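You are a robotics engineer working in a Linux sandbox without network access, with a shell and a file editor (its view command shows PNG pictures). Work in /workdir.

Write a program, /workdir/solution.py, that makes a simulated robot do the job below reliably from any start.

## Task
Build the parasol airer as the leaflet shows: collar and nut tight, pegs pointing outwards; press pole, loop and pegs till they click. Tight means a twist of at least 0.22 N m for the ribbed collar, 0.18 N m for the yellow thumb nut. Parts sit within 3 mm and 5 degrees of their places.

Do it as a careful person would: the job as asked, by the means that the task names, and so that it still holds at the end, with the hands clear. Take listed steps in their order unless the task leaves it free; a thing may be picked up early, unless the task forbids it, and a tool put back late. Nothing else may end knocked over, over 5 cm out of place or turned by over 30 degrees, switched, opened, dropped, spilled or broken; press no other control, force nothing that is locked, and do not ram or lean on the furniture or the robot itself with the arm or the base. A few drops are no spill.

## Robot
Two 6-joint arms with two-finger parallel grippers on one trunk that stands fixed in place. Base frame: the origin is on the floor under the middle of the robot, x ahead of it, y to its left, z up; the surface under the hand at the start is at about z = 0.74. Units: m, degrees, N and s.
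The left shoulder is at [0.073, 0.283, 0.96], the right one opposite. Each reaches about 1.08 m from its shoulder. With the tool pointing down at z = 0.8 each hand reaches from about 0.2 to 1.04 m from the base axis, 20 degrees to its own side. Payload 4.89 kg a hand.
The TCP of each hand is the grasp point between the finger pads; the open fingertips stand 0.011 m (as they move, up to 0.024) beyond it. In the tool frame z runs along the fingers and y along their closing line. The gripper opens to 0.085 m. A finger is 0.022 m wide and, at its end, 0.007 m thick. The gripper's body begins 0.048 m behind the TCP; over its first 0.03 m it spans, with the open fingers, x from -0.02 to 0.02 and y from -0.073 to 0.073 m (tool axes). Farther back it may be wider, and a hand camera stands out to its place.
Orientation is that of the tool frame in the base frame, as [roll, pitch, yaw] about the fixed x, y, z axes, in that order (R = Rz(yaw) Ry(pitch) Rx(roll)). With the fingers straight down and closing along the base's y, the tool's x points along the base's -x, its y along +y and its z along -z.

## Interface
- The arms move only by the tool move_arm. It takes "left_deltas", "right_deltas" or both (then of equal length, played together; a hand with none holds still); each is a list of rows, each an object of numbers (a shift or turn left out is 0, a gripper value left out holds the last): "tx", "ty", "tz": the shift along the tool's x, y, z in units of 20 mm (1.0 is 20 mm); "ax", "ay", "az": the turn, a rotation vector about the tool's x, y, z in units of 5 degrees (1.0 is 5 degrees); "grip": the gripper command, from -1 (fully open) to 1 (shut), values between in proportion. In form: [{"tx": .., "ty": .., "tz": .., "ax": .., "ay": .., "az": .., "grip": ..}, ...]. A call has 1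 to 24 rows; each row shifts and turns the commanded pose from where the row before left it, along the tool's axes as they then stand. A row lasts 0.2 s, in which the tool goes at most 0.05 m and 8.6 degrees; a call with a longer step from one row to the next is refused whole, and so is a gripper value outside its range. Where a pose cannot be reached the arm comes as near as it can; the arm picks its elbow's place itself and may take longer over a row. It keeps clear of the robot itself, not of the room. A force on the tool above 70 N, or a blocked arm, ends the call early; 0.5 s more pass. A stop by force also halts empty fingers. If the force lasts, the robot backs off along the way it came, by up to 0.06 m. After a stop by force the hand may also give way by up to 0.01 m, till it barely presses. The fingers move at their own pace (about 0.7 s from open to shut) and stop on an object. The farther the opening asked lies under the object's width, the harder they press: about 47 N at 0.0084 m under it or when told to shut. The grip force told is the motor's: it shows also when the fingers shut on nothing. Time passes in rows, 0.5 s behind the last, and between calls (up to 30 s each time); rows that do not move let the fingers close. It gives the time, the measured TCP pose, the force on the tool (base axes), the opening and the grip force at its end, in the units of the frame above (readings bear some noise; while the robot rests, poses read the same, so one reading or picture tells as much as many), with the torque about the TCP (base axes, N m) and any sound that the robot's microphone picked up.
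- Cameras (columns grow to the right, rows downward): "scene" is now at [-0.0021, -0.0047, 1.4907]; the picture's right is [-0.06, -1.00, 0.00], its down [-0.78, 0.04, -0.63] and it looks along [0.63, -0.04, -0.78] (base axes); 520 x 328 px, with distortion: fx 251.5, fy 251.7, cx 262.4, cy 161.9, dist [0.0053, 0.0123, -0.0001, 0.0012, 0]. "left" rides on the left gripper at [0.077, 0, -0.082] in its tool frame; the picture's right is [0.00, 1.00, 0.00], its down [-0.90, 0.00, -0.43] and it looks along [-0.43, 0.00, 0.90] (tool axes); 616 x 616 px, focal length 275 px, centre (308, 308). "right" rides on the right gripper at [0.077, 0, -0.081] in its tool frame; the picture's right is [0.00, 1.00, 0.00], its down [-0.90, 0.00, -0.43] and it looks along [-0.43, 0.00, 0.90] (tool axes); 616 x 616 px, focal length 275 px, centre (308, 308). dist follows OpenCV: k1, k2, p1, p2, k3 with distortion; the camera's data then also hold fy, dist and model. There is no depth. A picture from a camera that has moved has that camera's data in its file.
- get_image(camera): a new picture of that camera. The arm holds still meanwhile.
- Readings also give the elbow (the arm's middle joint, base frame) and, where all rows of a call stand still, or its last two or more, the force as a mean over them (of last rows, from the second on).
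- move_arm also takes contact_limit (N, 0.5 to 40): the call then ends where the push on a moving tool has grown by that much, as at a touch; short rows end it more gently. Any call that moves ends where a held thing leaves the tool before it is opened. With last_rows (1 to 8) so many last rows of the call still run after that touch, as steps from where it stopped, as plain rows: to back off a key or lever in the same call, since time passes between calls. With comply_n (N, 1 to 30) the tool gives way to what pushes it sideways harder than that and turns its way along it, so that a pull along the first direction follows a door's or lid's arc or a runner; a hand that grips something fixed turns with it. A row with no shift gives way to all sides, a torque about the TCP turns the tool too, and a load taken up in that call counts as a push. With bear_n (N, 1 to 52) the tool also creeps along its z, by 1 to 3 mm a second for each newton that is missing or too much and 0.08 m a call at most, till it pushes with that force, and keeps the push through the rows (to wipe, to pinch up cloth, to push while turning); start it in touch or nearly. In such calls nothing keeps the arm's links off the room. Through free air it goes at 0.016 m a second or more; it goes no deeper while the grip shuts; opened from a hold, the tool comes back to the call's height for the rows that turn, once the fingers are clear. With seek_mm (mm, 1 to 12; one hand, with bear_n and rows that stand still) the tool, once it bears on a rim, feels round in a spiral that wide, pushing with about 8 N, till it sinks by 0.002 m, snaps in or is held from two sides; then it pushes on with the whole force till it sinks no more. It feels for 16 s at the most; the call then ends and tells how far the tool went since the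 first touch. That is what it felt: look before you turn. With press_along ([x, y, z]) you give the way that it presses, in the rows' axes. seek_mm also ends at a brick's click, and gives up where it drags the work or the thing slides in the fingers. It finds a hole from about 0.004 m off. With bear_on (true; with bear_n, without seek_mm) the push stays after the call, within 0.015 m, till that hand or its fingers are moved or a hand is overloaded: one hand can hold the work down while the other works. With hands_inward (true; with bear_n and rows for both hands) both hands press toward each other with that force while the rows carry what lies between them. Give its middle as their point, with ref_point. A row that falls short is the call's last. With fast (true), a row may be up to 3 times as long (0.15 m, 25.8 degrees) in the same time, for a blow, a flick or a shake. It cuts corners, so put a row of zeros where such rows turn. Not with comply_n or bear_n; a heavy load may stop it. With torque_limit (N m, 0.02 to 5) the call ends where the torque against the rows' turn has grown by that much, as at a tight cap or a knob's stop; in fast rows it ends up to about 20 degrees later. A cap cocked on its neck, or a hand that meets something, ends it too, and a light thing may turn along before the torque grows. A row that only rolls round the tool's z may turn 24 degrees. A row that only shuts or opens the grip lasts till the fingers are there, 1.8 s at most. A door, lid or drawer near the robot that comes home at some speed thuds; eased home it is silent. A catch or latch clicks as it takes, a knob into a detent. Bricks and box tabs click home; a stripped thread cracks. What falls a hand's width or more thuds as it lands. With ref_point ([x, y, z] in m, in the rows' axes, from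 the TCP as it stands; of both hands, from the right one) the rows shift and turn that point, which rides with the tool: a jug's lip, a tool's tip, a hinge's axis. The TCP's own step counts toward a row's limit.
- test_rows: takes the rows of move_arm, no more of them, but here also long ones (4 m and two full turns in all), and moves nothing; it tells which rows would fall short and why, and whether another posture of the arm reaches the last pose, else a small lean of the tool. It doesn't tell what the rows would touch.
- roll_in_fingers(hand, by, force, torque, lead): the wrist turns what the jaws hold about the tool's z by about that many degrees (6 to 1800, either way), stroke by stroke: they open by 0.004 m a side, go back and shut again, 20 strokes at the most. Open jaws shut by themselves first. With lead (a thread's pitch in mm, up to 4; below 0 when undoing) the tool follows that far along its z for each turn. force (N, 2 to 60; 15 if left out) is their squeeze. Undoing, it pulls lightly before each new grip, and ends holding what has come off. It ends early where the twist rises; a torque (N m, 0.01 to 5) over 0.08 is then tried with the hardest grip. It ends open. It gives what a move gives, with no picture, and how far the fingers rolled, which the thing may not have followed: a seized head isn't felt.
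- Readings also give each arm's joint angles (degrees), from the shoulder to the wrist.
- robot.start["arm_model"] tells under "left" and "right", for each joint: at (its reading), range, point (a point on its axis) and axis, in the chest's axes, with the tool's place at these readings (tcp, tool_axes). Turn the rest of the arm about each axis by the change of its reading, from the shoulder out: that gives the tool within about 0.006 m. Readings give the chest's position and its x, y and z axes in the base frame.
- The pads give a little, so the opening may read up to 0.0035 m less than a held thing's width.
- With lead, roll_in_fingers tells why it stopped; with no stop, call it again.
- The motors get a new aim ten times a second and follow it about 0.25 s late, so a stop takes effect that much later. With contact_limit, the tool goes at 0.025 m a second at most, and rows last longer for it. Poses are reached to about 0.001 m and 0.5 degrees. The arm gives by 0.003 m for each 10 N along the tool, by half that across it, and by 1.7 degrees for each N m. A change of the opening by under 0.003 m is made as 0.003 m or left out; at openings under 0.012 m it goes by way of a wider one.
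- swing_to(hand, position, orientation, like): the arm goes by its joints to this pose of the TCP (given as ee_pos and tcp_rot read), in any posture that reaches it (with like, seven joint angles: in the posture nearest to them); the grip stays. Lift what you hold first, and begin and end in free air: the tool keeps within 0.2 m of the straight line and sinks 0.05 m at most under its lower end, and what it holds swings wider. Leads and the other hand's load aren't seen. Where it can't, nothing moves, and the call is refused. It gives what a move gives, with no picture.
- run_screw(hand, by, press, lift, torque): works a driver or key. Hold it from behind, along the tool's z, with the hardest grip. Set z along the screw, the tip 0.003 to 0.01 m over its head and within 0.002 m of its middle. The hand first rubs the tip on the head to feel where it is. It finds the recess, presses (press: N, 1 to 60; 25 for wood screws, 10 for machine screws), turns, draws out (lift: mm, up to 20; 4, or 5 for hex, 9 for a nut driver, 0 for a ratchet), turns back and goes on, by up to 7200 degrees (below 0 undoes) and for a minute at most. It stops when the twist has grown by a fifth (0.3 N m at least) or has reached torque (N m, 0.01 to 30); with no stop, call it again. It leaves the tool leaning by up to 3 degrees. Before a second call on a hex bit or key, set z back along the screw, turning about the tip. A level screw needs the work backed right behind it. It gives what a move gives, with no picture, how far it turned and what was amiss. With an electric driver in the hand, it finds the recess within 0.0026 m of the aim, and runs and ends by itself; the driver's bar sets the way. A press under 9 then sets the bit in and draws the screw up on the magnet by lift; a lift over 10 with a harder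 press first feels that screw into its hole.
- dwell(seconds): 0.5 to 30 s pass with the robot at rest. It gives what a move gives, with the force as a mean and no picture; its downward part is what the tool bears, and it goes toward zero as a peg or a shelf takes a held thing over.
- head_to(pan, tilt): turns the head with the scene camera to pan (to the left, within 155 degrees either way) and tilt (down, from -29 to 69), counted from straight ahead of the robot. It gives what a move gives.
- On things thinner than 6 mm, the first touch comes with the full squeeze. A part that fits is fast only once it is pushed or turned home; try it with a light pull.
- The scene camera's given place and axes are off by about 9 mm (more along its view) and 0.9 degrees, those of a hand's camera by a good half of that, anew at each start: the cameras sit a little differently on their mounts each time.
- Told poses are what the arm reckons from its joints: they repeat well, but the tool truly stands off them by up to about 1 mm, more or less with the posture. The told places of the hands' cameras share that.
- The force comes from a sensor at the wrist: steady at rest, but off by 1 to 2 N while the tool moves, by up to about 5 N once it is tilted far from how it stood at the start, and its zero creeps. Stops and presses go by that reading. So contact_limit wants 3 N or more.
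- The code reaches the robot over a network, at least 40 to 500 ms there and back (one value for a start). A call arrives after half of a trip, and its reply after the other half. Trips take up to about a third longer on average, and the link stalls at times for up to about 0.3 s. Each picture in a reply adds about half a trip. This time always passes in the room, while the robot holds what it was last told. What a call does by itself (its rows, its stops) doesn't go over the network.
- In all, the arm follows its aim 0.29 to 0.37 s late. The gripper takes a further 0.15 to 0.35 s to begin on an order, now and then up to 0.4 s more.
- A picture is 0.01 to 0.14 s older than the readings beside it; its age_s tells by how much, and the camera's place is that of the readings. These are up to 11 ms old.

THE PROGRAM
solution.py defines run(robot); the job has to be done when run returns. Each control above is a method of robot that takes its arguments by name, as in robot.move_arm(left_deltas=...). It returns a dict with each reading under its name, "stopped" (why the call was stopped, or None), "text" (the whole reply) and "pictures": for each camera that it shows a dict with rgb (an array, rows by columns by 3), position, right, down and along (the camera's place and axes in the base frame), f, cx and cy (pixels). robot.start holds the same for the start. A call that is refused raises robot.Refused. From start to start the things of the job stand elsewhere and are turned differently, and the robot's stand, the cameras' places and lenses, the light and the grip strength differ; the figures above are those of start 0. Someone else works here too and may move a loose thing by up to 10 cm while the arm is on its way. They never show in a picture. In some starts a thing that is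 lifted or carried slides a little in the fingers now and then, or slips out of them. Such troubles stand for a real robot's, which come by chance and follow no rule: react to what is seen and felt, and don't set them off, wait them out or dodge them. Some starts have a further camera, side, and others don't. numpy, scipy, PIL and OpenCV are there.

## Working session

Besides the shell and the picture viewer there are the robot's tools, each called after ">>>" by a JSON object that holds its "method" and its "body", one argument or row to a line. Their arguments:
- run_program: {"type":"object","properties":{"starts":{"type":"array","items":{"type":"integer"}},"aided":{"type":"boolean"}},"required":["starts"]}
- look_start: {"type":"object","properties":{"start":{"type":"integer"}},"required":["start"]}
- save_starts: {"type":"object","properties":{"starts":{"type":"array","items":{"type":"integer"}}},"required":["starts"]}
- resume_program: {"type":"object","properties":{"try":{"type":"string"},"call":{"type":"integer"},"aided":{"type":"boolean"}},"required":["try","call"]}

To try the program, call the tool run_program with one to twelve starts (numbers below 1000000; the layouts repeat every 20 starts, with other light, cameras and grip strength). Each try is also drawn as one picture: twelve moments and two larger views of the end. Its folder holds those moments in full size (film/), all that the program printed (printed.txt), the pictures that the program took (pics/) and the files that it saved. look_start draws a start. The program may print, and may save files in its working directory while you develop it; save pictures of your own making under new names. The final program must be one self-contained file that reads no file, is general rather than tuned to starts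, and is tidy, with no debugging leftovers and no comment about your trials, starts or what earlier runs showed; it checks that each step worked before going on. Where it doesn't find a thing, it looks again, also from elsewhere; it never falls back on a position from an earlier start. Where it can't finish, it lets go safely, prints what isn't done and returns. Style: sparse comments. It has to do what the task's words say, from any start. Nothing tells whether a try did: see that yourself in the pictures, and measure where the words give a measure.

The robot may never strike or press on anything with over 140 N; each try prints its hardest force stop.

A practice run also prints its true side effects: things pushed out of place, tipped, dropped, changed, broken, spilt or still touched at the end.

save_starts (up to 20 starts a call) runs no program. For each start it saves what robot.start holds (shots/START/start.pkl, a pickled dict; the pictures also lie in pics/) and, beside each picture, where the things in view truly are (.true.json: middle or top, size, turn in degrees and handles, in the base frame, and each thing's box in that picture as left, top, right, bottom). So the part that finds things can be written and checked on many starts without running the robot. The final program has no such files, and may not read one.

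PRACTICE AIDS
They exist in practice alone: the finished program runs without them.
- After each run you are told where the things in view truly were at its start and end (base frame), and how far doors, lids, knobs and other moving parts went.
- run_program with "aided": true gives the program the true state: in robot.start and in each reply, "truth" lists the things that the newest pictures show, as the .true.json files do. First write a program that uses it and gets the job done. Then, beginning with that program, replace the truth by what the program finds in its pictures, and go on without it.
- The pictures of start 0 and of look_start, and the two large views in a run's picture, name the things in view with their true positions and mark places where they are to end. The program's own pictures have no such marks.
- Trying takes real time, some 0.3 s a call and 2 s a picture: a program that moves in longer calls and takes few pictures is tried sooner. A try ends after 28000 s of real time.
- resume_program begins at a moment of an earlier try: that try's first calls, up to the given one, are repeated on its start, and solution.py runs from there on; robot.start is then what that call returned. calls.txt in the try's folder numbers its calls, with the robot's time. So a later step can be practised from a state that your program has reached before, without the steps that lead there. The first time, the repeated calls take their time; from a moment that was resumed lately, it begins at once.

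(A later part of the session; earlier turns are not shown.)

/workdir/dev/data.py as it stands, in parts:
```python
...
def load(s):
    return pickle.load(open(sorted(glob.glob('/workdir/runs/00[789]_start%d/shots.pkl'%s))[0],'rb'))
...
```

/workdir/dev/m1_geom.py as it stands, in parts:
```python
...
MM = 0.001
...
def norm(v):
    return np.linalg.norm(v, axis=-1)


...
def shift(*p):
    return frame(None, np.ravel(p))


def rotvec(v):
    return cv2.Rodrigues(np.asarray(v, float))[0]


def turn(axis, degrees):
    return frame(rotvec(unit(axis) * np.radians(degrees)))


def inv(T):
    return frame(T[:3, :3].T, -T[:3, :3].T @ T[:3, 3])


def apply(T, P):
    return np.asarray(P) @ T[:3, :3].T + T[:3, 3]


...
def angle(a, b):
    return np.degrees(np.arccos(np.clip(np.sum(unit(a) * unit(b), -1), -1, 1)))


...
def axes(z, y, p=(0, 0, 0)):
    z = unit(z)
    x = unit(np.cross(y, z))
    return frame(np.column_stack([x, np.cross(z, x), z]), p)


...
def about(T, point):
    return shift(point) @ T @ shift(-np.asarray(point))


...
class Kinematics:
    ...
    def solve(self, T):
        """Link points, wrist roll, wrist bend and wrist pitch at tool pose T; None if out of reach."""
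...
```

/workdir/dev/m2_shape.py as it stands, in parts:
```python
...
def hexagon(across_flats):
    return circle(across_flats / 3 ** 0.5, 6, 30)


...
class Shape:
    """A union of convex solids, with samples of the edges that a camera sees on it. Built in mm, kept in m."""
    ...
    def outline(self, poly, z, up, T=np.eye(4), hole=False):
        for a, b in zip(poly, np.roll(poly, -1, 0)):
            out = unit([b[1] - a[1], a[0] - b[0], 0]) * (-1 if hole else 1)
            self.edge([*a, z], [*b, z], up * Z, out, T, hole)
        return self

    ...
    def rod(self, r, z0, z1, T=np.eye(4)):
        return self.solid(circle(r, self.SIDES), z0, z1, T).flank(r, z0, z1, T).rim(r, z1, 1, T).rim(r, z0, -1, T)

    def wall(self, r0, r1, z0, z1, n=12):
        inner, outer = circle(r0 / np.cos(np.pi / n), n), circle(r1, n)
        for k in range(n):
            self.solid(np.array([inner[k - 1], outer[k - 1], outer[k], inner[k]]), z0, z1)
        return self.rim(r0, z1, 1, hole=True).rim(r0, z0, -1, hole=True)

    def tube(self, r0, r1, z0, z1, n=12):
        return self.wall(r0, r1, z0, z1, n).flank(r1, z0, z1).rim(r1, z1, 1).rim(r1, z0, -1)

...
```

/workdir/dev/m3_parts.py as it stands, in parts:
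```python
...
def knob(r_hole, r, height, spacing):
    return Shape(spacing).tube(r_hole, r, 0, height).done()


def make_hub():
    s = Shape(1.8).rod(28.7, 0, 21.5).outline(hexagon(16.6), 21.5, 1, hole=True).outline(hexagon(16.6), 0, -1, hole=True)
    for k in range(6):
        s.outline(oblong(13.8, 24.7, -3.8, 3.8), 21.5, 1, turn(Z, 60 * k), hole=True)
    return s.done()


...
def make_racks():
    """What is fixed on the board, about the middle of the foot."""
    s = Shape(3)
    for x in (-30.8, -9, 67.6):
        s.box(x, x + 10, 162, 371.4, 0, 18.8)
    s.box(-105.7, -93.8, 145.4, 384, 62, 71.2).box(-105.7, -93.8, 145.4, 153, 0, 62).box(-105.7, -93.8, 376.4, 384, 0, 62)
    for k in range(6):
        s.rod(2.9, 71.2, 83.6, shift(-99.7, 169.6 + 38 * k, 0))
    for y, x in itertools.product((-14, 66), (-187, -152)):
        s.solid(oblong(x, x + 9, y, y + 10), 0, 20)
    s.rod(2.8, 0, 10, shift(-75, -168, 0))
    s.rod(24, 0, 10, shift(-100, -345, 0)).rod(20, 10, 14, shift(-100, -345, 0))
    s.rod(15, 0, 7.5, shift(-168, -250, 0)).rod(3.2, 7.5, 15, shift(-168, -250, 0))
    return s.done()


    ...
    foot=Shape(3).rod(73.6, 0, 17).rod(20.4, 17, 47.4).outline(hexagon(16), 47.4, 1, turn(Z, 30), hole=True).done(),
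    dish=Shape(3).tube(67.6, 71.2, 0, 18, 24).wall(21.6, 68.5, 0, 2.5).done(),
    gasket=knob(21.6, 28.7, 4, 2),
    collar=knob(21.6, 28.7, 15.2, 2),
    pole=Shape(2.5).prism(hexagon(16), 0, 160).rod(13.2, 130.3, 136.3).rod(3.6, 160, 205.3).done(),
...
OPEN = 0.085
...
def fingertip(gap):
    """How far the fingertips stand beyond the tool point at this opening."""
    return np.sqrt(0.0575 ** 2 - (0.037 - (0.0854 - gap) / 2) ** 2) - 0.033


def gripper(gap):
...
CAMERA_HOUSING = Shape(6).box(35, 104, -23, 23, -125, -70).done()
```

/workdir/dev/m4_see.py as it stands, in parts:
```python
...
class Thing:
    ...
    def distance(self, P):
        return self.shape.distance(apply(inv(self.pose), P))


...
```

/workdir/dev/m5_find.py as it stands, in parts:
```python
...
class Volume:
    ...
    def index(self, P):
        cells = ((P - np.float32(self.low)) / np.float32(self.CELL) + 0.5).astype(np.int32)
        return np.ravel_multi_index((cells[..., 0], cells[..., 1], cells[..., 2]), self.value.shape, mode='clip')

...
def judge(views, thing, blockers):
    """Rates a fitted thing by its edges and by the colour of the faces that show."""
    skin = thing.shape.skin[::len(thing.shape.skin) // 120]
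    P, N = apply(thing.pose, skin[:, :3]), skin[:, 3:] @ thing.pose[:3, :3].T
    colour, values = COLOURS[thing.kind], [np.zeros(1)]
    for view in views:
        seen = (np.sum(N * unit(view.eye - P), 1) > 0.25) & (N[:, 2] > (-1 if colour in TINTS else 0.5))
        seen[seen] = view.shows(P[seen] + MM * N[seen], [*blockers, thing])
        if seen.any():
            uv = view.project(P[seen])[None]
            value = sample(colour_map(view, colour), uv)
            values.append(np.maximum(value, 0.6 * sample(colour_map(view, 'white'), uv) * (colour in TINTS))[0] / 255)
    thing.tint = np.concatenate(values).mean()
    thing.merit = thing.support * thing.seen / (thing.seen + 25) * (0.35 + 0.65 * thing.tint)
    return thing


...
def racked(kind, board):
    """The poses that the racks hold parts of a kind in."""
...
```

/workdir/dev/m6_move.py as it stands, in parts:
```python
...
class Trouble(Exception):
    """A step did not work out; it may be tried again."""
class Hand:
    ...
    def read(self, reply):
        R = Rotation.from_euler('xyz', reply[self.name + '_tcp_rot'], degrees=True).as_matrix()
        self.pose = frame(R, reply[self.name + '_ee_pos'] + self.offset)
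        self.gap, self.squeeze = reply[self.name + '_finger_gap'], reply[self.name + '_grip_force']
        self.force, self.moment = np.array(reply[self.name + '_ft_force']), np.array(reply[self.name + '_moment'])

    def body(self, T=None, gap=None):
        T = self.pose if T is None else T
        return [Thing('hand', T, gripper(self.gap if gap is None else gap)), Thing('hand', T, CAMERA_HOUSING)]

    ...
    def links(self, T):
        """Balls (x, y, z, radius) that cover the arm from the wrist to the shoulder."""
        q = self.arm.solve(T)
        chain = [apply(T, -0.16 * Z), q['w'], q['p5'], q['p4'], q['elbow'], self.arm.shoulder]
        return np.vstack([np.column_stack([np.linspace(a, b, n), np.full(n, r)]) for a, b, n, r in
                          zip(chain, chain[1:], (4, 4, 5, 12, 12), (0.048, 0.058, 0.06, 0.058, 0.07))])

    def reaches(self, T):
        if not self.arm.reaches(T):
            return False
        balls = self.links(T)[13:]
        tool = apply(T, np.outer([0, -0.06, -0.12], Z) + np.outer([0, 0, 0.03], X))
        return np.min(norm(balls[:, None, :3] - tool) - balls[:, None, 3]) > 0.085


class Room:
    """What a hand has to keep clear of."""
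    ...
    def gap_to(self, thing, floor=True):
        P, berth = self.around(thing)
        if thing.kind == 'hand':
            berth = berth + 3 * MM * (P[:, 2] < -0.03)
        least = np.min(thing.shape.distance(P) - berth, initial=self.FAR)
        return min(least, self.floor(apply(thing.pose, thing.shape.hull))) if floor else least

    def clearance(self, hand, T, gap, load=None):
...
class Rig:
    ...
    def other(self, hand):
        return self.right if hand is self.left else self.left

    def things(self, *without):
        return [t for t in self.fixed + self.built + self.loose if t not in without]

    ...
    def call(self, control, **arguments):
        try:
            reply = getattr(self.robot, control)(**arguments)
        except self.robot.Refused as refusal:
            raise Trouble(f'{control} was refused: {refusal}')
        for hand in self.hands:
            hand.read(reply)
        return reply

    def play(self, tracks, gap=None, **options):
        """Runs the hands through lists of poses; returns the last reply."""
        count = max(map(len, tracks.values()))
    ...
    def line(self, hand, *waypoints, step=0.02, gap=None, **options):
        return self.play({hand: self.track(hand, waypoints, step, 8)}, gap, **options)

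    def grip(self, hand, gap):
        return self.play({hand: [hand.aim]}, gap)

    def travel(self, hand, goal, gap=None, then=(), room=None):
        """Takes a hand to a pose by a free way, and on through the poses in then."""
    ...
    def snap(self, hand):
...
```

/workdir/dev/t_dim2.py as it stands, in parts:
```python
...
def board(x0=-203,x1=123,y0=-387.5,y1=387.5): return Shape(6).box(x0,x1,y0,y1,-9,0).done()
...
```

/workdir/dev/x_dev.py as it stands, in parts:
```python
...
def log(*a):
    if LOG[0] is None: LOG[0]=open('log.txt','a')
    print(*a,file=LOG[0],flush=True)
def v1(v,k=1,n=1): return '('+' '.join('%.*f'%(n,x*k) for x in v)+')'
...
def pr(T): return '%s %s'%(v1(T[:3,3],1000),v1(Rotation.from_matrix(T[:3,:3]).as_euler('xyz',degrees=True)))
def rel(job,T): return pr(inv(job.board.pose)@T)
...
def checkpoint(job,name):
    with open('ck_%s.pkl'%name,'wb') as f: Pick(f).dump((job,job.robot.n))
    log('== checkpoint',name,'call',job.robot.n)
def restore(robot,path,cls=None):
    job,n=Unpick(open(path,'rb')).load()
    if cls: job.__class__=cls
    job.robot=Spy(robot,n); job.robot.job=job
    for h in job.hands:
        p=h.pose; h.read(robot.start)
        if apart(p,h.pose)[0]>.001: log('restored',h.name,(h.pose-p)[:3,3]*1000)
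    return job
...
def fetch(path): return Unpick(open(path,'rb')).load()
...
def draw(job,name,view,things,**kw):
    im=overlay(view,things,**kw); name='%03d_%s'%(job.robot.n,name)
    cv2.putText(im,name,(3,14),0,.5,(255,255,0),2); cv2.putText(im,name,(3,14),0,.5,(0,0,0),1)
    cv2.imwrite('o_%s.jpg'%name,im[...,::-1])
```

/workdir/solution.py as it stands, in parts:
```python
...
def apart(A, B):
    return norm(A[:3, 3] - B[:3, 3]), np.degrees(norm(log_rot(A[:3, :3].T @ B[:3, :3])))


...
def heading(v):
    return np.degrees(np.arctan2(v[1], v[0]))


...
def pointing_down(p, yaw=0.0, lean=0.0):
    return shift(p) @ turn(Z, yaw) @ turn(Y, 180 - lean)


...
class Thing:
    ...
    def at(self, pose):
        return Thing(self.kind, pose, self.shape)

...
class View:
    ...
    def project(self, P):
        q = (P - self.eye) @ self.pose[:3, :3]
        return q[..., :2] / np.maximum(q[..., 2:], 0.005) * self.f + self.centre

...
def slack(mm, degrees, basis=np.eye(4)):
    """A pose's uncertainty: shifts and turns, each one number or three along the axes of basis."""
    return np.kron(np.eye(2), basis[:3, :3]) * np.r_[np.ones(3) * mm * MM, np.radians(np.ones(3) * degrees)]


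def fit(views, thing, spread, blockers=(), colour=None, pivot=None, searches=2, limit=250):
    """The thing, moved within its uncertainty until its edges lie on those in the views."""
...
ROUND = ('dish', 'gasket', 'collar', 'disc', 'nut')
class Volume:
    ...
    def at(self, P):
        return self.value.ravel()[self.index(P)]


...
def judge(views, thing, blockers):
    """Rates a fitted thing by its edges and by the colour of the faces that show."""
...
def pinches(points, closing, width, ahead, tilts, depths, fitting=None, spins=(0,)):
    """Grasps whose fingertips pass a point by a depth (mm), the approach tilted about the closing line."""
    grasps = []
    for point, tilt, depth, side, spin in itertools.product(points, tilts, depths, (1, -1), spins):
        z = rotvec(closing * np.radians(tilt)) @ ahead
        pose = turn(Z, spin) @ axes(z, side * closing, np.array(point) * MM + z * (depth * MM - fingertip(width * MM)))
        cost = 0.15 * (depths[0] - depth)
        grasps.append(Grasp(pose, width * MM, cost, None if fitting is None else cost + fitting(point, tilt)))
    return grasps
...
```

View /workdir/pics/a.png

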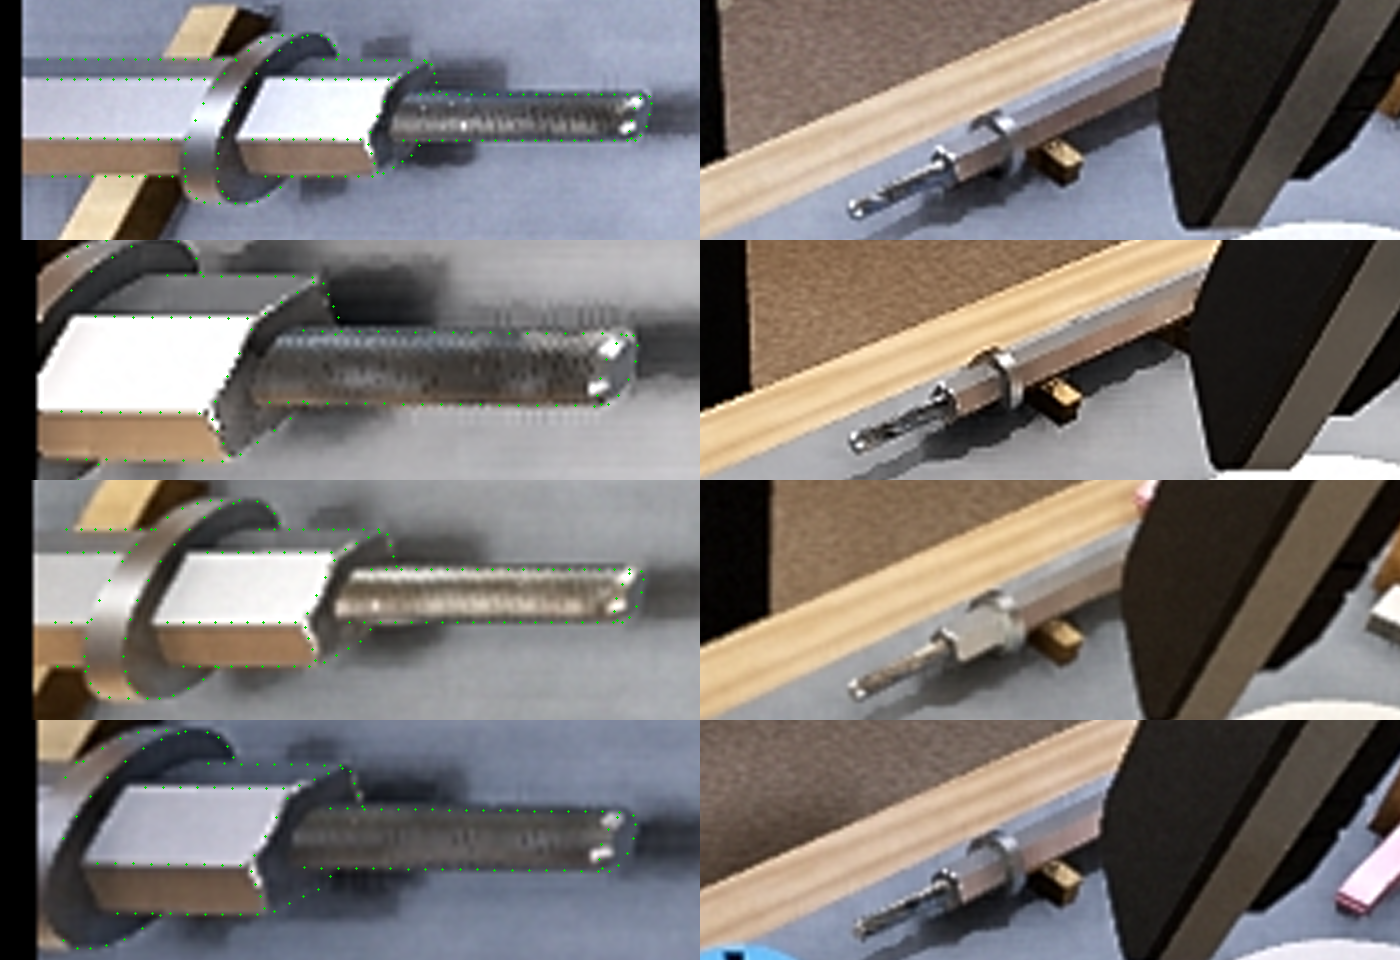

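```bash
cd /workdir/dev; python3 - <<'E'
import re
s=open('m5_find.py').read()
s=s.replace("    thing.tint = np.concatenate(values).mean()\n","    thing.tint = 0.8 if colour == 'metal' else np.concatenate(values).mean()\n")
open('m5_find.py','w').write(s)
s=open('m3_parts.py').read()
s=s.replace("s.rod(24, 0, 10, shift(-100, -345, 0))","s.rod(25.5, 0, 10, shift(-100, -345, 0))")
s=s.replace("Shape(3).tube(67.6, 71.2, 0, 18, 24).wall(21.6, 68.5, 0, 2.5)","Shape(3).tube(67.6, 71.2, 0, 19, 24).wall(21.6, 68.5, 0, 4)")
s=s.replace("knob(21.6, 28.7, 4, 2)","knob(21.6, 28.7, 4.7, 2)").replace("knob(21.6, 28.7, 15.2, 2)","knob(21.6, 28.7, 15.8, 2)")
s=s.replace("rod(28.7, 0, 21.5).outline(hexagon(16.6), 21.5, 1","rod(28.7, 0, 22.2).outline(hexagon(16.6), 22.2, 1").replace("3.8), 21.5, 1, turn","3.8), 22.2, 1, turn")
open('m3_parts.py','w').write(s)
E
cat > m8_grasp.py <<'E'
from m7_survey import *


# ---------------------------------------------------------------- ways to hold the parts

class Grasp:
    """The tool's pose in a part's axes, the part's width there, and what speaks against holding and fitting it so."""

    def __init__(self, pose, width, cost, fitting):
        self.pose, self.width, self.cost, self.fitting = pose, width, cost, fitting


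def pinches(points, closing, width, ahead, tilts, depths, cost=0.0, fitting=None, spins=(0,)):
    """Grasps whose fingertips pass a point by a depth (mm), the approach tilted about the closing line."""
    grasps = []
    for point, tilt, depth, side, spin in itertools.product(points, tilts, depths, (1, -1), spins):
        z = rotvec(closing * np.radians(tilt)) @ ahead
        pose = axes(z, side * closing, np.array(point) * MM + z * (depth * MM - fingertip(width * MM)))
        extra = fitting(point, tilt, pose[:3, 0]) if fitting else None
        grasps.append(Grasp(turn(Z, spin) @ pose, width * MM, cost + 0.15 * depths.index(depth), extra))
    return grasps


def upright(point, tilt, camera):
    return 0 if abs(tilt) < 50 else None


def knob_grasps(width, height, depths, step=15):
    spins = range(0, 180, step)
    return (pinches([(0, 0, height / 2)], Y, width, -Z, (0, 25, -25), depths, 0, lambda p, tilt, camera: None if tilt else 0, spins)
            + pinches([(0, 0, height / 2)], Y, width, -Z, (180,), depths, 0, None, spins)
            + pinches([(0, 0, height / 2)], Y, width, -Z, (90, -90), (6,), 0.5, None, spins[::2])
            + pinches([(width / 2 - 4, 0, height / 2)], Z, height, -X, (0,), (5,), 0.5, None, range(0, 360, 30)))


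def arm_grasps():
    def fitting(point, tilt, camera):
        return None if abs(tilt) > 45 else abs(point[0] - 30) / 25 + abs(tilt) / 60 + 1.5 * (camera[0] > 0)
    points, tilts, depths = [(x, 0, 5.75) for x in range(22, 95, 8)], (0, 20, -20, 40, -40), (7, 4, 2)
    return (pinches(points, Y, 10, -Z, tilts + (180, 155, 205), depths, 0, fitting)
            + pinches(points, Z, 11.5, Y, tilts + (180, 160, 200, 140, 220), depths))


def peg_grasps():
    def fitting(point, tilt, camera):
        return None if abs(tilt) > 40 else abs(tilt) / 40 + 0.8 * (camera[0] > 0)
    legs, round_about = [(20, 0, z) for z in (-30, -40, -50)], (0, 20, -20, 40, -40, 180, 160, 200, 140, 220)
    return (pinches([(3, 0, 6)], Y, 13.6, -Z, (0, 20, -20, 40, -40, 65, -65, 90, -90), (4.5, 3), 0, fitting)
            + pinches(legs, X, 12.6, Y, round_about + (90, 60, 120), (5, 1))
            + pinches([(20, 0, -45)], Y, 14.4, X, round_about, (5, 3), 0.3))


def loop_grasps():
    round_about = (0, 20, -20, 180, 160, 200)
    return (pinches([(0, 0, 29.5)], Y, 5.8, -Z, (0, 30, -30, 60, -60), (12, 8, 4), 0, lambda p, tilt, camera: None if tilt else 0)
            + pinches([(0, 0, 2)], X, 17.4, Y, round_about, (6, 3), spins=(0, 20, -20)))


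def pole_grasps():
    def fitting(point, tilt, camera):
        return None if abs(tilt) > 56 else abs(point[2] - 100) / 40
    points = [(0, 0, z) for z in (60, 75, 90, 105)]
    return pinches(points, X, 16, -Z, (45, -45, 55, -55, 70, -70, 90, -90), (12, 8, 5), 0, fitting, (0, 60, 120))


GRASPS = dict(
    dish=pinches([(0, 69.4, 12)], Y, 3.6, -Z, (0,), (6, 3), 0, upright, range(0, 360, 15)),
    gasket=knob_grasps(57.4, 4.7, (4, 1.5)), collar=knob_grasps(58.5, 15.8, (5, 2)), hub=knob_grasps(57.4, 22.2, (3, 0), 10),
    disc=knob_grasps(57, 8.8, (3.4, 2)), nut=knob_grasps(28.6, 14, (4.5, 2)),
    pole=pole_grasps(), arm=arm_grasps(), peg=peg_grasps(), loop=loop_grasps())
LONG_AXES = dict(arm=(X, (0, 0, 5.75 * MM), (0, 14, -14, 27, -27)), peg=(Z, (0.02, 0, 0), (0, 14, -14, 27, -27)),
                 pole=(Z, (0, 0, 0), (0, 12, -12)))
BACK_OFF = 0.05


def awkwardness(hand, T):
    q = hand.arm.solve(T) if hand.arm.reaches(T) else None
    if q is None:
        return np.inf
    return (angle(T[:3, 2], -Z) / 50) ** 2 + 0.3 * (q['roll'] / 150) ** 4 + 0.3 * ((q['bend'] - 90) / 60) ** 4 + 0.5 * (q['pitch'] / 100) ** 4


class Hold:
    """A hand with a grasp on a part that is at a pose; its opening is known once it has been checked."""

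    def __init__(self, hand, grasp, part, cost):
        self.hand, self.grasp, self.part, self.tool = hand, grasp, part, part @ grasp.pose
        self.cost, self.opening, self.checked = cost + grasp.cost + awkwardness(hand, self.tool), None, False

    def check(self, room, spares):
        """Finds the widest opening that leaves room about the fingers, and adds a cost for tightness."""
        if not self.checked:
            self.checked, best = True, np.inf
            for k, spare in enumerate(spares):
                gap = min(self.grasp.width + spare * MM, OPEN)
                least = room.clearance(self.hand, self.tool, self.grasp.width)
                for back in (0, 0.012, 0.03, BACK_OFF):
                    if least > 0.7 * MM:
                        least = min(least, room.clearance(self.hand, self.tool @ shift(0, 0, -back), gap))
                cost = 0.3 * k + 0.3 * max(0, 3 - least / MM)
                if least > 0.7 * MM and cost < best:
                    self.opening, best = gap, cost
                if best <= 0.3 * (k + 1):
                    break
            self.cost += best
        return self.opening is not None


def best_holds(holds, room, spares, count, patience=250):
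    good = []
    for hold in sorted((h for h in holds if h.cost < np.inf), key=lambda h: h.cost)[:patience]:
        if len(good) >= count and hold.cost > sorted(h.cost for h in good)[count - 1]:
            break
        if hold.check(room, spares):
            good.append(hold)
    return sorted(good, key=lambda h: h.cost)[:count]


def pick_holds(hand, thing):
    axis, point, rolls = LONG_AXES.get(thing.kind, (Z, (0, 0, 0), (0,)))
    centre, holds = thing.shape.points.mean(0), []
    far = 1.5 * max(0, -hand.side * thing.middle[1] - 0.05)
    for roll in rolls:
        part = thing.pose @ about(turn(axis, roll), point)
        holds += [Hold(hand, g, part, far + abs(roll) / 30 + 3 * norm(g.pose[:3, 3] - centre))
                  for g in GRASPS[thing.kind] if part[2, :3] @ g.pose[:3, 2] < -0.45]
    return holds


def fit_holds(hand, grasps, goals):
    return [Hold(hand, g, goal, g.fitting) for g in grasps if g.fitting is not None for goal in goals]


def grips_agree(giving, taking, spare=0.016):
    """Whether a second hand can come to its grasp and the first can let go, without touching each other."""
    bodies = [Thing('hand', giving.pose, shape) for shape in (gripper(giving.width + spare), gripper(giving.width), CAMERA_HOUSING)]
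    for back, shape in itertools.product((0, 0.025), (gripper(taking.width + spare), gripper(taking.width), CAMERA_HOUSING)):
        P = apply(taking.pose @ shift(0, 0, -back), shape.points[::3])
        if min(body.distance(P).min() for body in bodies) < 0.005:
            return False
    return True


def meetings(giver, giving, taker, taking, spots):
    """Poses of a part in the air for passing it from hand to hand, the easiest first."""
    across = (giving.pose[:3, 2] - taking.pose[:3, 2]) * taker.side
    middle = (giving.pose[:3, 3] + taking.pose[:3, 3]) / 2
    down = giving.pose[:3, 2] + taking.pose[:3, 2] + 1e-3 * giving.pose[:3, 0]
    found = []
    for (cost, spot), yaw, spin in itertools.product(spots, (0, 25, -25, 50, -50), range(0, 360, 20)):
        part = shift(spot) @ turn(Z, yaw) @ turn(Y, spin) @ axes(-Z, Y) @ inv(axes(down, across, middle))
        if max(part[2, :3] @ g.pose[:3, 2] for g in (giving, taking)) < 0.1:
            found.append((cost + awkwardness(giver, part @ giving.pose) + awkwardness(taker, part @ taking.pose), part))
    return [part for cost, part in sorted(found, key=lambda pair: pair[0]) if cost < np.inf]
E
cat > t.py <<'E'
from m8_grasp import *
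exec(open('x_dev.py').read())
print({k:len(v) for k,v in GRASPS.items()})
V=fetch('/workdir/runs/009_start9/views.pkl'); job,n=fetch('/workdir/runs/009_start9/ck_survey.pkl')
job.loose[-1]=racked('pole',job.board)[0]
for t in job.loose:
    t0=time.time()
    room=Room(job.things(t),job.board)
    for hand in job.hands:
        H=pick_holds(hand,t); b=best_holds(H,room,(16,11,7),4)
        print(t.kind,hand.name[0],len(H),sum(h.checked for h in H),' | '.join('%.2f o%.0f t%.0f %s'%(h.cost,h.opening*1000,angle(h.tool[:3,2],-Z),v1(h.grasp.pose[:3,3],1000,0)) for h in b[:2]),'%.1fs'%(time.time()-t0))
E
python3 t.py
```

```text
{'dish': 96, 'gasket': 240, 'collar': 240, 'hub': 348, 'disc': 240, 'nut': 240, 'pole': 576, 'arm': 1080, 'peg': 232, 'loop': 102}
peg l 276 224 0.32 o30 t2 (3 0 27) | 0.61 o30 t2 (3 0 26) 2.0s
peg r 276 19 0.63 o30 t2 (3 0 27) | 0.81 o30 t2 (3 0 27) 2.2s
peg l 280 223 0.33 o30 t2 (3 0 27) | 0.62 o30 t2 (3 0 26) 1.7s
peg r 280 18 0.69 o30 t2 (3 0 27) | 0.86 o30 t2 (3 0 27) 1.9s
peg l 272 132 0.32 o30 t2 (3 0 27) | 0.62 o30 t2 (3 0 26) 1.1s
peg r 272 20 0.58 o30 t2 (3 0 27) | 0.76 o30 t2 (3 0 27) 1.4s
peg l 316 236  1.8s
peg r 316 176  3.3s
peg l 328 250 2.74 o20 t29 (20 22 -22) | 2.76 o20 t29 (20 22 -22) 3.2s
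peg r 328 250  6.3s
peg l 332 27 0.27 o29 t9 (20 22 -22) | 0.32 o29 t9 (20 22 -22) 0.3s
peg r 332 20 0.47 o29 t9 (20 22 -22) | 0.59 o29 t9 (20 22 -32) 0.5s
arm l 1620 4 0.06 o26 t0 (54 0 23) | 0.06 o26 t0 (46 0 23) 0.5s
arm r 1620 4 0.37 o26 t0 (54 0 23) | 0.38 o26 t0 (46 0 23) 0.9s
arm l 1560 4 0.06 o26 t0 (54 0 23) | 0.06 o26 t0 (46 0 23) 0.3s
arm r 1560 4 0.32 o26 t0 (54 0 23) | 0.32 o26 t0 (46 0 23) 0.6s
arm l 1560 4 0.06 o26 t1 (54 0 23) | 0.06 o26 t1 (46 0 23) 0.3s
arm r 1560 13 0.65 o26 t20 (56 0 22) | 0.69 o26 t20 (64 0 22) 0.8s
arm l 1560 4 0.06 o26 t0 (54 0 23) | 0.06 o26 t0 (46 0 23) 0.5s
arm r 1560 13 0.92 o26 t20 (24 0 22) | 1.07 o26 t20 (23 0 25) 0.8s
arm l 1620 8 0.07 o26 t5 (46 0 23) | 0.08 o26 t5 (38 0 23) 0.6s
arm r 1620 8 0.21 o26 t5 (46 0 23) | 0.22 o26 t5 (38 0 23) 1.1s
arm l 1560 250  3.3s
arm r 1560 250  6.7s
dish l 96 6 0.57 o20 t0 (69 -0 30) | 0.57 o20 t0 (67 18 30) 0.2s
dish r 96 4 0.22 o20 t0 (-49 -49 30) | 0.22 o20 t0 (49 49 30) 0.3s
hub l 216 4 0.15 o73 t0 (0 0 28) | 0.15 o73 t0 (0 0 28) 0.2s
hub r 216 4 0.05 o73 t0 (0 0 28) | 0.05 o73 t0 (0 0 28) 0.3s
disc l 144 5 0.33 o73 t1 (0 0 21) | 0.33 o73 t1 (0 0 21) 0.2s
disc r 144 4 0.05 o73 t1 (0 0 21) | 0.05 o73 t1 (0 0 21) 0.3s
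nut l 144 21 0.63 o45 t3 (0 0 29) | 0.63 o45 t3 (0 0 29) 0.6s
nut r 144 21 0.22 o45 t3 (0 0 29) | 0.22 o45 t3 (0 0 29) 1.3s
gasket l 144 8 0.47 o73 t0 (0 0 18) | 0.47 o73 t0 (0 0 18) 0.2s
gasket r 144 11 0.05 o73 t0 (0 0 18) | 0.05 o73 t0 (0 0 18) 0.4s
collar l 144 5 0.34 o75 t0 (0 0 22) | 0.34 o75 t0 (0 0 22) 0.2s
collar r 144 4 0.04 o75 t0 (0 0 22) | 0.04 o75 t0 (0 0 22) 0.3s
loop l 36 4 0.28 o33 t10 (0 18 2) | 0.30 o33 t10 (0 17 -4) 0.1s
loop r 36 6 0.13 o33 t10 (0 18 2) | 0.14 o33 t10 (0 17 -4) 0.2s
pole l 576 60 0.71 o32 t30 (0 16 90) | 0.72 o32 t30 (14 8 90) 0.9s
pole r 576 57 0.71 o32 t30 (0 16 90) | 0.71 o32 t30 (14 8 90) 1.8s
```

```bash
cd /workdir/dev; python3 - <<'E'
s=open('m8_grasp.py').read()
s=s.replace("abs(point[0] - 30) / 25","abs(point[0] - 18) / 25").replace("range(22, 95, 8)","range(14, 95, 8)")
open('m8_grasp.py','w').write(s)
s=open('m6_move.py').read()
s=s.replace('''        for hand in self.hands:
            hand.read(reply)
        return reply
''','''        for hand in self.hands:
            hand.read(reply)
        if 'left the tool' in (reply['stopped'] or ''):
            raise Trouble('the part slipped out of the fingers')
        return reply
''')
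open('m6_move.py','w').write(s)
E
cat > mk.sh <<'E'
#!/bin/bash
# usage: mk.sh extra1.py extra2.py ...  -> solution.py from all m*.py modules plus the extras
cd /workdir/dev
for f in m[1-9]_*.py mA_*.py mB_*.py "$@"; do [ -f $f ] && grep -v -E '^from (m[0-9A-Z]|x_)[a-z_0-9]* import' $f; done > ../solution.py
python3 -m py_compile ../solution.py
E
cat > m9_handle.py <<'E'
from m8_grasp import *


# ---------------------------------------------------------------- picking, passing and carrying

class Handling(Survey):
    def plan(self, things, goals):
        """The easiest way to bring one of the things to one of the goals: the holds in turn, one to a hand."""
        room, kind, picks = Room(self.things(), self.board), things[0].kind, []
        for thing in things:
            around = Room(self.things(thing), self.board)
            for hand in self.hands:
                picks.append((thing, around, pick_holds(hand, thing)))
        fits = {hand: fit_holds(hand, GRASPS[kind], goals) for hand in self.hands}
        spare_in, spare_out = (16, 11, 7), (10, 6)

        by_grasp = {}
        for hold in fits[self.left] + fits[self.right]:
            by_grasp.setdefault((hold.hand, hold.grasp), []).append(hold)
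        direct = [(p.cost + f.cost + 0.2 * apart(p.tool, f.tool)[1] / 180, thing, around, p, f) for thing, around, holds in picks
                  for p in holds for f in by_grasp.get((p.hand, p.grasp), ()) if p.cost + f.cost < np.inf]
        best = (np.inf, None, None)
        for cost, thing, around, p, f in sorted(direct, key=lambda way: way[0])[:1500]:
            if cost > best[0]:
                break
            if p.check(around, spare_in) and f.check(room, spare_out):
                best = min(best, (p.cost + f.cost + 0.2 * apart(p.tool, f.tool)[1] / 180, thing, [p, f]), key=lambda way: way[0])
        if best[0] < 4:
            return best[1:]

        pairs = []
        for thing, around, holds in picks:
            for p in best_holds(holds, around, spare_in, 12):
                pairs += [(p.cost + f.cost + 1.5, thing, around, p, f) for f in fits[self.other(p.hand)] if f.cost < np.inf]
        agree = {}
        for cost, thing, around, p, f in sorted(pairs, key=lambda way: way[0])[:6000]:
            if cost > best[0]:
                break
            if (p.grasp, f.grasp) not in agree:
                agree[p.grasp, f.grasp] = angle(p.grasp.pose[:3, 2], f.grasp.pose[:3, 2]) > 65 and grips_agree(p.grasp, f.grasp)
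            if agree[p.grasp, f.grasp] and f.check(room, spare_out) and p.cost + f.cost + 1.5 < best[0]:
                meeting = self.meeting(p, f, thing, around)
                if meeting:
                    best = (p.cost + f.cost + 1.5, thing, [p, *meeting, f])
        if best[1] is None:
            raise Trouble(f'no way to take the {kind}')
        return best[1:]

    def meeting(self, giving, taking, thing, room):
        spots = [(4 * z + abs(y - 0.22), apply(self.board.pose, (-0.06, y, z))) for y in (0.22, -0.22) for z in (0.1, 0.15, 0.2, 0.27)]
        for part in meetings(giving.hand, giving.grasp, taking.hand, taking.grasp, spots)[:40]:
            give, take = (Hold(h.hand, h.grasp, part, 0) for h in (giving, taking))
            a, b = give.hand.links(give.tool), take.hand.links(take.tool)
            if (np.min(norm(a[:, None, :3] - b[:, :3]) - a[:, None, 3] - b[:, 3]) > 0.04 and room.gap_to(thing.at(part)) > 0.015
                    and all(room.clearance(h.hand, h.tool @ shift(0, 0, -back), h.grasp.width + 0.016) > 0.012
                            for h in (give, take) for back in (0, BACK_OFF))):
                give.opening, take.opening = (h.grasp.width + 0.016 for h in (give, take))
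                return give, take
        return None

    def park(self, hand):
        goal = pointing_down(apply(self.board.pose, (-0.1, hand.side * 0.42, 0.27)))
        if apart(hand.aim, goal)[0] > 0.01:
            self.travel(hand, goal)

    def close_on(self, hold, thing):
        hand = hold.hand
        self.grip(hand, 0)
        if abs(hand.gap - hold.grasp.width) > 0.004:
            raise Trouble(f'the fingers did not close on the {thing.kind}')
        hand.load = thing.at(inv(hold.grasp.pose))

    def pick(self, hold, thing):
        hand = hold.hand
        self.park(self.other(hand))
        self.travel(hand, hold.tool @ shift(0, 0, -BACK_OFF), hold.opening)
        view, others = self.snap(hand), self.things(thing)
        seen = judge([view], fit([view], thing, slack((1, 1, 0.3), 1.5), others), others)
        log('pre', thing.kind, pr(inv(thing.pose) @ seen.pose), '%.2f %.2f %.0f' % (seen.support, seen.tint, seen.seen))
        draw(self, 'pre_' + thing.kind, view, [seen])
        contact = apply(hold.tool, fingertip(hold.grasp.width) * Z)
        T = shift(apply(seen.pose @ inv(thing.pose), contact) - contact) @ hold.tool
        self.line(hand, T, step=0.012)
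        self.close_on(hold, thing)
        self.loose.remove(thing)
        self.line(hand, shift(0, 0, 0.03) @ hand.aim, step=0.012)

    def see_load(self, hand, views, others):
        held = hand.held()[0]
        pivot = apply(hand.pose, (fingertip(hand.gap) - 0.007) * Z)
        seen = fit(views, held, slack((2, 0.4, 1), (1.5, 4, 1.5), hand.pose), others, pivot=pivot)
        log('held', held.kind, pr(inv(hand.pose @ shift(apply(inv(hand.pose), pivot))) @ seen.pose @ inv(held.pose) @ hand.pose @ shift(apply(inv(hand.pose), pivot))), '%.2f %.0f' % (seen.support, seen.seen))
        hand.load = seen.at(inv(hand.pose) @ seen.pose)
        return seen

    def hand_over(self, give, take):
        giver, taker = give.hand, take.hand
        self.travel(giver, give.tool)
        views = [self.snap(giver)]
        seen = self.see_load(giver, views, [])
        self.travel(taker, seen.pose @ take.grasp.pose @ shift(0, 0, -0.04), take.opening)
        views.append(self.snap(taker))
        again = fit(views[1:], seen, slack(1, 1.5))
        log('taker sees', pr(inv(seen.pose) @ again.pose), '%.2f' % again.support)
        draw(self, 'give', views[0], [seen]), draw(self, 'take', views[1], [again])
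        self.line(taker, again.pose @ take.grasp.pose, step=0.012)
        self.close_on(take, seen)
        giver.load = None
        self.grip(giver, give.opening)
        self.line(giver, giver.aim @ shift(0, 0, -BACK_OFF))
        self.park(giver)

    def fetch(self, kind, goals):
        """Brings a loose part into the hand that is to fit it; returns the hold for that."""
        thing, holds = self.plan([t for t in self.loose if t.kind == kind], goals)
        log('plan', kind, rel(self, thing.pose), ' | '.join('%s %.2f o%.0f %s' % (h.hand.name, h.cost, h.opening * 1000, rel(self, h.tool)) for h in holds))
        self.pick(holds[0], thing)
        for give, take in zip(holds[1:-1:2], holds[2::2]):
            self.hand_over(give, take)
        return holds[-1]
E
cat > mA_build.py <<'E'
from m9_handle import *


# ---------------------------------------------------------------- putting the airer together

def spun(pose, step):
    return [pose @ turn(Z, spin) for spin in range(0, 360, step)]


def up(mm):
    return shift(0, 0, mm * MM)


class Airer(Handling):
    def fitted(self, kind):
        return [t for t in self.built if t.kind == kind]

    def places(self, kind):
        """The part that takes the next part of a kind, with the poses that this may have on it."""
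        if kind == 'peg':
            return [(arm, arm.pose @ shift(0.108, 0, 0.0115)) for arm in self.fitted('arm')
                    if all(norm(peg.pose[:3, 3] - apply(arm.pose, 0.108 * X)) > 0.03 for peg in self.fitted('peg'))]
        host, height, step = dict(dish=('foot', 17.5, 15), gasket=('foot', 21.5, 15), collar=('foot', 26.2, 15), pole=('foot', 18, 60),
                                  hub=('pole', 136.3, 60), arm=('hub', 22.2, 60), disc=('pole', 170, 15), nut=('pole', 179, 15),
                                  loop=('pole', 195, 60))[kind]
        host = self.fitted(host)[0]
        poses = spun(host.pose @ up(height) @ turn(Z, 30 * (kind == 'pole')), step)
        if kind == 'arm':
            poses = [T @ shift(0.01925, 0, 0) for T in poses if all(angle(T[:3, 0], arm.pose[:3, 0]) > 30 for arm in self.fitted('arm'))]
        return [(host, T) for T in poses]

    def hover(self, hold, host, height):
        """Holds the part over its place and looks at both; returns the place as it is seen."""
        hand = hold.hand
        self.travel(hand, up(height) @ hold.part @ inv(hand.load.pose))
        view = self.snap(hand)
        held = self.see_load(hand, [view], self.things())
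        seen = fit([view], host, slack((1.2, 1.2, 0.3), (0.3, 0.3, 1.5)), self.things(host) + [held], pivot=hold.part[:3, 3])
        goal = seen.pose @ inv(host.pose) @ hold.part
        log('goal', pr(inv(self.board.pose @ shift(apply(inv(self.board.pose), hold.part[:3, 3]))) @ goal @ inv(hold.part) @ self.board.pose @ shift(apply(inv(self.board.pose), hold.part[:3, 3]))), '%.2f %.0f' % (seen.support, seen.seen))
        draw(self, 'hover_' + held.kind, view, [held, seen], box=(*view.project(hold.part[:3, 3] + height / 2 * MM * Z), 110))
        return goal

    def height(self, hand, goal):
        return (hand.held()[0].pose[2, 3] - goal[2, 3]) / MM

    def lower(self, hand, goal, start, limit=4):
        """Lowers the part from a height over its place until it touches; returns how high it still is."""
        T = goal @ inv(hand.load.pose)
        self.line(hand, up(start) @ T, step=0.01)
        steps = np.concatenate([np.arange(start - 1.5, start - 9, -1.5), np.arange(start - 9, -4, -2.5)])
        self.play({hand: [up(z) @ T for z in steps]}, contact_limit=limit)
        log('lowered to %.1f' % self.height(hand, goal))
        return self.height(hand, goal)

    def feel(self, hand, force, seek=None, rows=3):
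        down = -hand.aim[2, :3]
        self.play({hand: [hand.aim] * rows}, bear_n=force, press_along=list(map(float, down)), **({'seek_mm': seek} if seek else {}))

    def let_go(self, hold, pose):
        hand = hold.hand
        thing, hand.load = hand.load.at(pose), None
        self.grip(hand, hold.opening)
        self.built.append(thing)
        self.line(hand, hand.aim @ shift(0, 0, -BACK_OFF))
        view = self.snap(hand)
        seen = fit([view], thing, slack(1, 1.5), self.things(thing))
        log('after', thing.kind, rel(self, seen.pose), '%.2f' % seen.support)
        draw(self, 'after_' + thing.kind, view, [seen])
        return seen
E
cat > e5.py <<'E'
def put(s,kind,lead):
    P=s.places(kind); hold=s.fetch(kind,[T for _,T in P]); host=[h for h,T in P if T is hold.part][0]
    goal=s.hover(hold,host,lead+12); left=s.lower(hold.hand,goal,lead+3)
    return hold,goal,left
def run(robot):
    s=restore(robot,'/workdir/runs/010_start9/ck_dish.pkl',Airer)
    s.loose[-1]=racked('pole',s.board)[0]; s.built[1].pose=s.board.pose@up(17.5)
    for t in s.loose:
        if t.kind in ROUND+('hub',): t.pose=shift(*t.pose[:2,3],s.board.pose[2,3]+dict(gasket=.01,disc=.0075).get(t.kind,0))@turn(Z,heading(t.pose[:,0]))
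    hold,goal,left=put(s,'gasket',26); s.let_go(hold,goal)
    checkpoint(s,'gasket')
    hold,goal,left=put(s,'collar',21); h=hold.hand
    for k in range(3):
        r=s.call('roll_in_fingers',hand=h.name,by=1080,lead=2,torque=.28,force=20); h.aim=h.pose
        log('height %.1f'%s.height(h,goal))
        if 'fingers rolled: 1080' not in r['text']: break
    s.let_go(hold,goal)
    checkpoint(s,'collar')
    hold,goal,left=put(s,'pole',30); h=hold.hand
    checkpoint(s,'pole_on')
    s.feel(h,15,3); log('height %.1f'%s.height(h,goal))
    s.feel(h,30); log('height %.1f'%s.height(h,goal))
    s.let_go(hold,goal)
    checkpoint(s,'pole')
E
./mk.sh x_dev.py e5.py
```

```text
(no output)
```

>>> {"method": "resume_program", "body": {
  "try": "010_start9",
  "call": 31
}}

```text
start 9: the program crashed; ended at 38 s after 0 calls; force stops 0; side effects: none; picture: runs/011_start9/film.png
truly, at the start (base frame, m): drip dish middle [0.62, -0.285, 0.758], turned -90.0 degrees; dish gasket middle [0.485, -0.335, 0.761], turned -90.0 degrees; slotted hub middle [0.509, -0.114, 0.76], turned -72.0 degrees; airer arm middle [0.625, 0.372, 0.77], turned 0.0 degrees; airer arm middle [0.625, 0.335, 0.77], turned 0.0 degrees; airer arm middle [0.422, 0.261, 0.755], turned 105.0 degrees; airer arm middle [0.625, 0.261, 0.77], turned 0.0 degrees; airer arm middle [0.625, 0.224, 0.77], turned 0.0 degrees; airer arm middle [0.666, 0.145, 0.756], turned 165.0 degrees; clamp disc middle [0.417, -0.24, 0.761], turned -90.0 degrees; ribbed collar middle [0.49, -0.245, 0.757], turned -90.0 degrees; six-sided pole middle [0.42, 0.007, 0.769], turned 97.0 degrees; clip-on peg middle [0.521, 0.229, 0.756], turned 164.0 degrees; clip-on peg middle [0.488, 0.362, 0.756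], turned 67.0 degrees; clip-on peg middle [0.477, 0.298, 0.795], turned -180.0 degrees; clip-on peg middle [0.477, 0.26, 0.795], turned -180.0 degrees
truly, at the end (base frame, m): drip dish middle [0.584, 0.009, 0.776], turned -90.0 degrees; dish gasket middle [0.485, -0.335, 0.761], turned -90.0 degrees; slotted hub middle [0.509, -0.114, 0.76], turned -72.0 degrees; airer arm middle [0.625, 0.372, 0.77], turned 0.0 degrees; airer arm middle [0.625, 0.335, 0.77], turned 0.0 degrees; airer arm middle [0.422, 0.261, 0.755], turned 105.0 degrees; airer arm middle [0.625, 0.261, 0.77], turned 0.0 degrees; airer arm middle [0.625, 0.224, 0.77], turned 0.0 degrees; airer arm middle [0.666, 0.145, 0.756], turned 165.0 degrees; clamp disc middle [0.417, -0.24, 0.761], turned -90.0 degrees; ribbed collar middle [0.49, -0.245, 0.757], turned -90.0 degrees; six-sided pole middle [0.42, 0.007, 0.769], turned 97.0 degrees; clip-on peg middle [0.521, 0.229, 0.756], turned 164.0 degrees; clip-on peg middle [0.488, 0.362, 0.756], turned 67.0 degrees; clip-on peg middle [0.477, 0.298, 0.795], turned -180.0 degrees; clip-on peg middle [0.477, 0.26, 0.795], turned -180.0 degrees
Traceback (most recent call last):
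  File "solution.py", line 1629, in run
    s=restore(robot,'/workdir/runs/010_start9/ck_dish.pkl',Airer)
  File "solution.py", line 1594, in restore
    job,n=Unpick(open(path,'rb')).load()
          ~~~~~~~~~~~~~~~~~~~~~~~~~~~~^^
  File "solution.py", line 1589, in persistent_load
    def persistent_load(s,p): return dict(S=lambda k:SHAPES[k],G=lambda k:gripper(k*MM),C=lambda k:CAMERA_HOUSING,R=lambda k:None,T=lambda k:globals()[k])[p[0]](p[1])
                                     ~~~~~~~~~~~~~~~~~~~~~~~~~~~~~~~~~~~~~~~~~~~~~~~~~~~~~~~~~~~~~~~~~~~~~~~~~~~~~~~~~~~~~~~~~~~~~~~~~~~~~~~~~~~~~~~~~~~~~~~~~~~^^^^^^
  File "solution.py", line 1589, in <lambda>
    def persistent_load(s,p): return dict(S=lambda k:SHAPES[k],G=lambda k:gripper(k*MM),C=lambda k:CAMERA_HOUSING,R=lambda k:None,T=lambda k:globals()[k])[p[0]](p[1])
                                                                                                                                             ~~~~~~~~~^^^
KeyError: 'X1'
```

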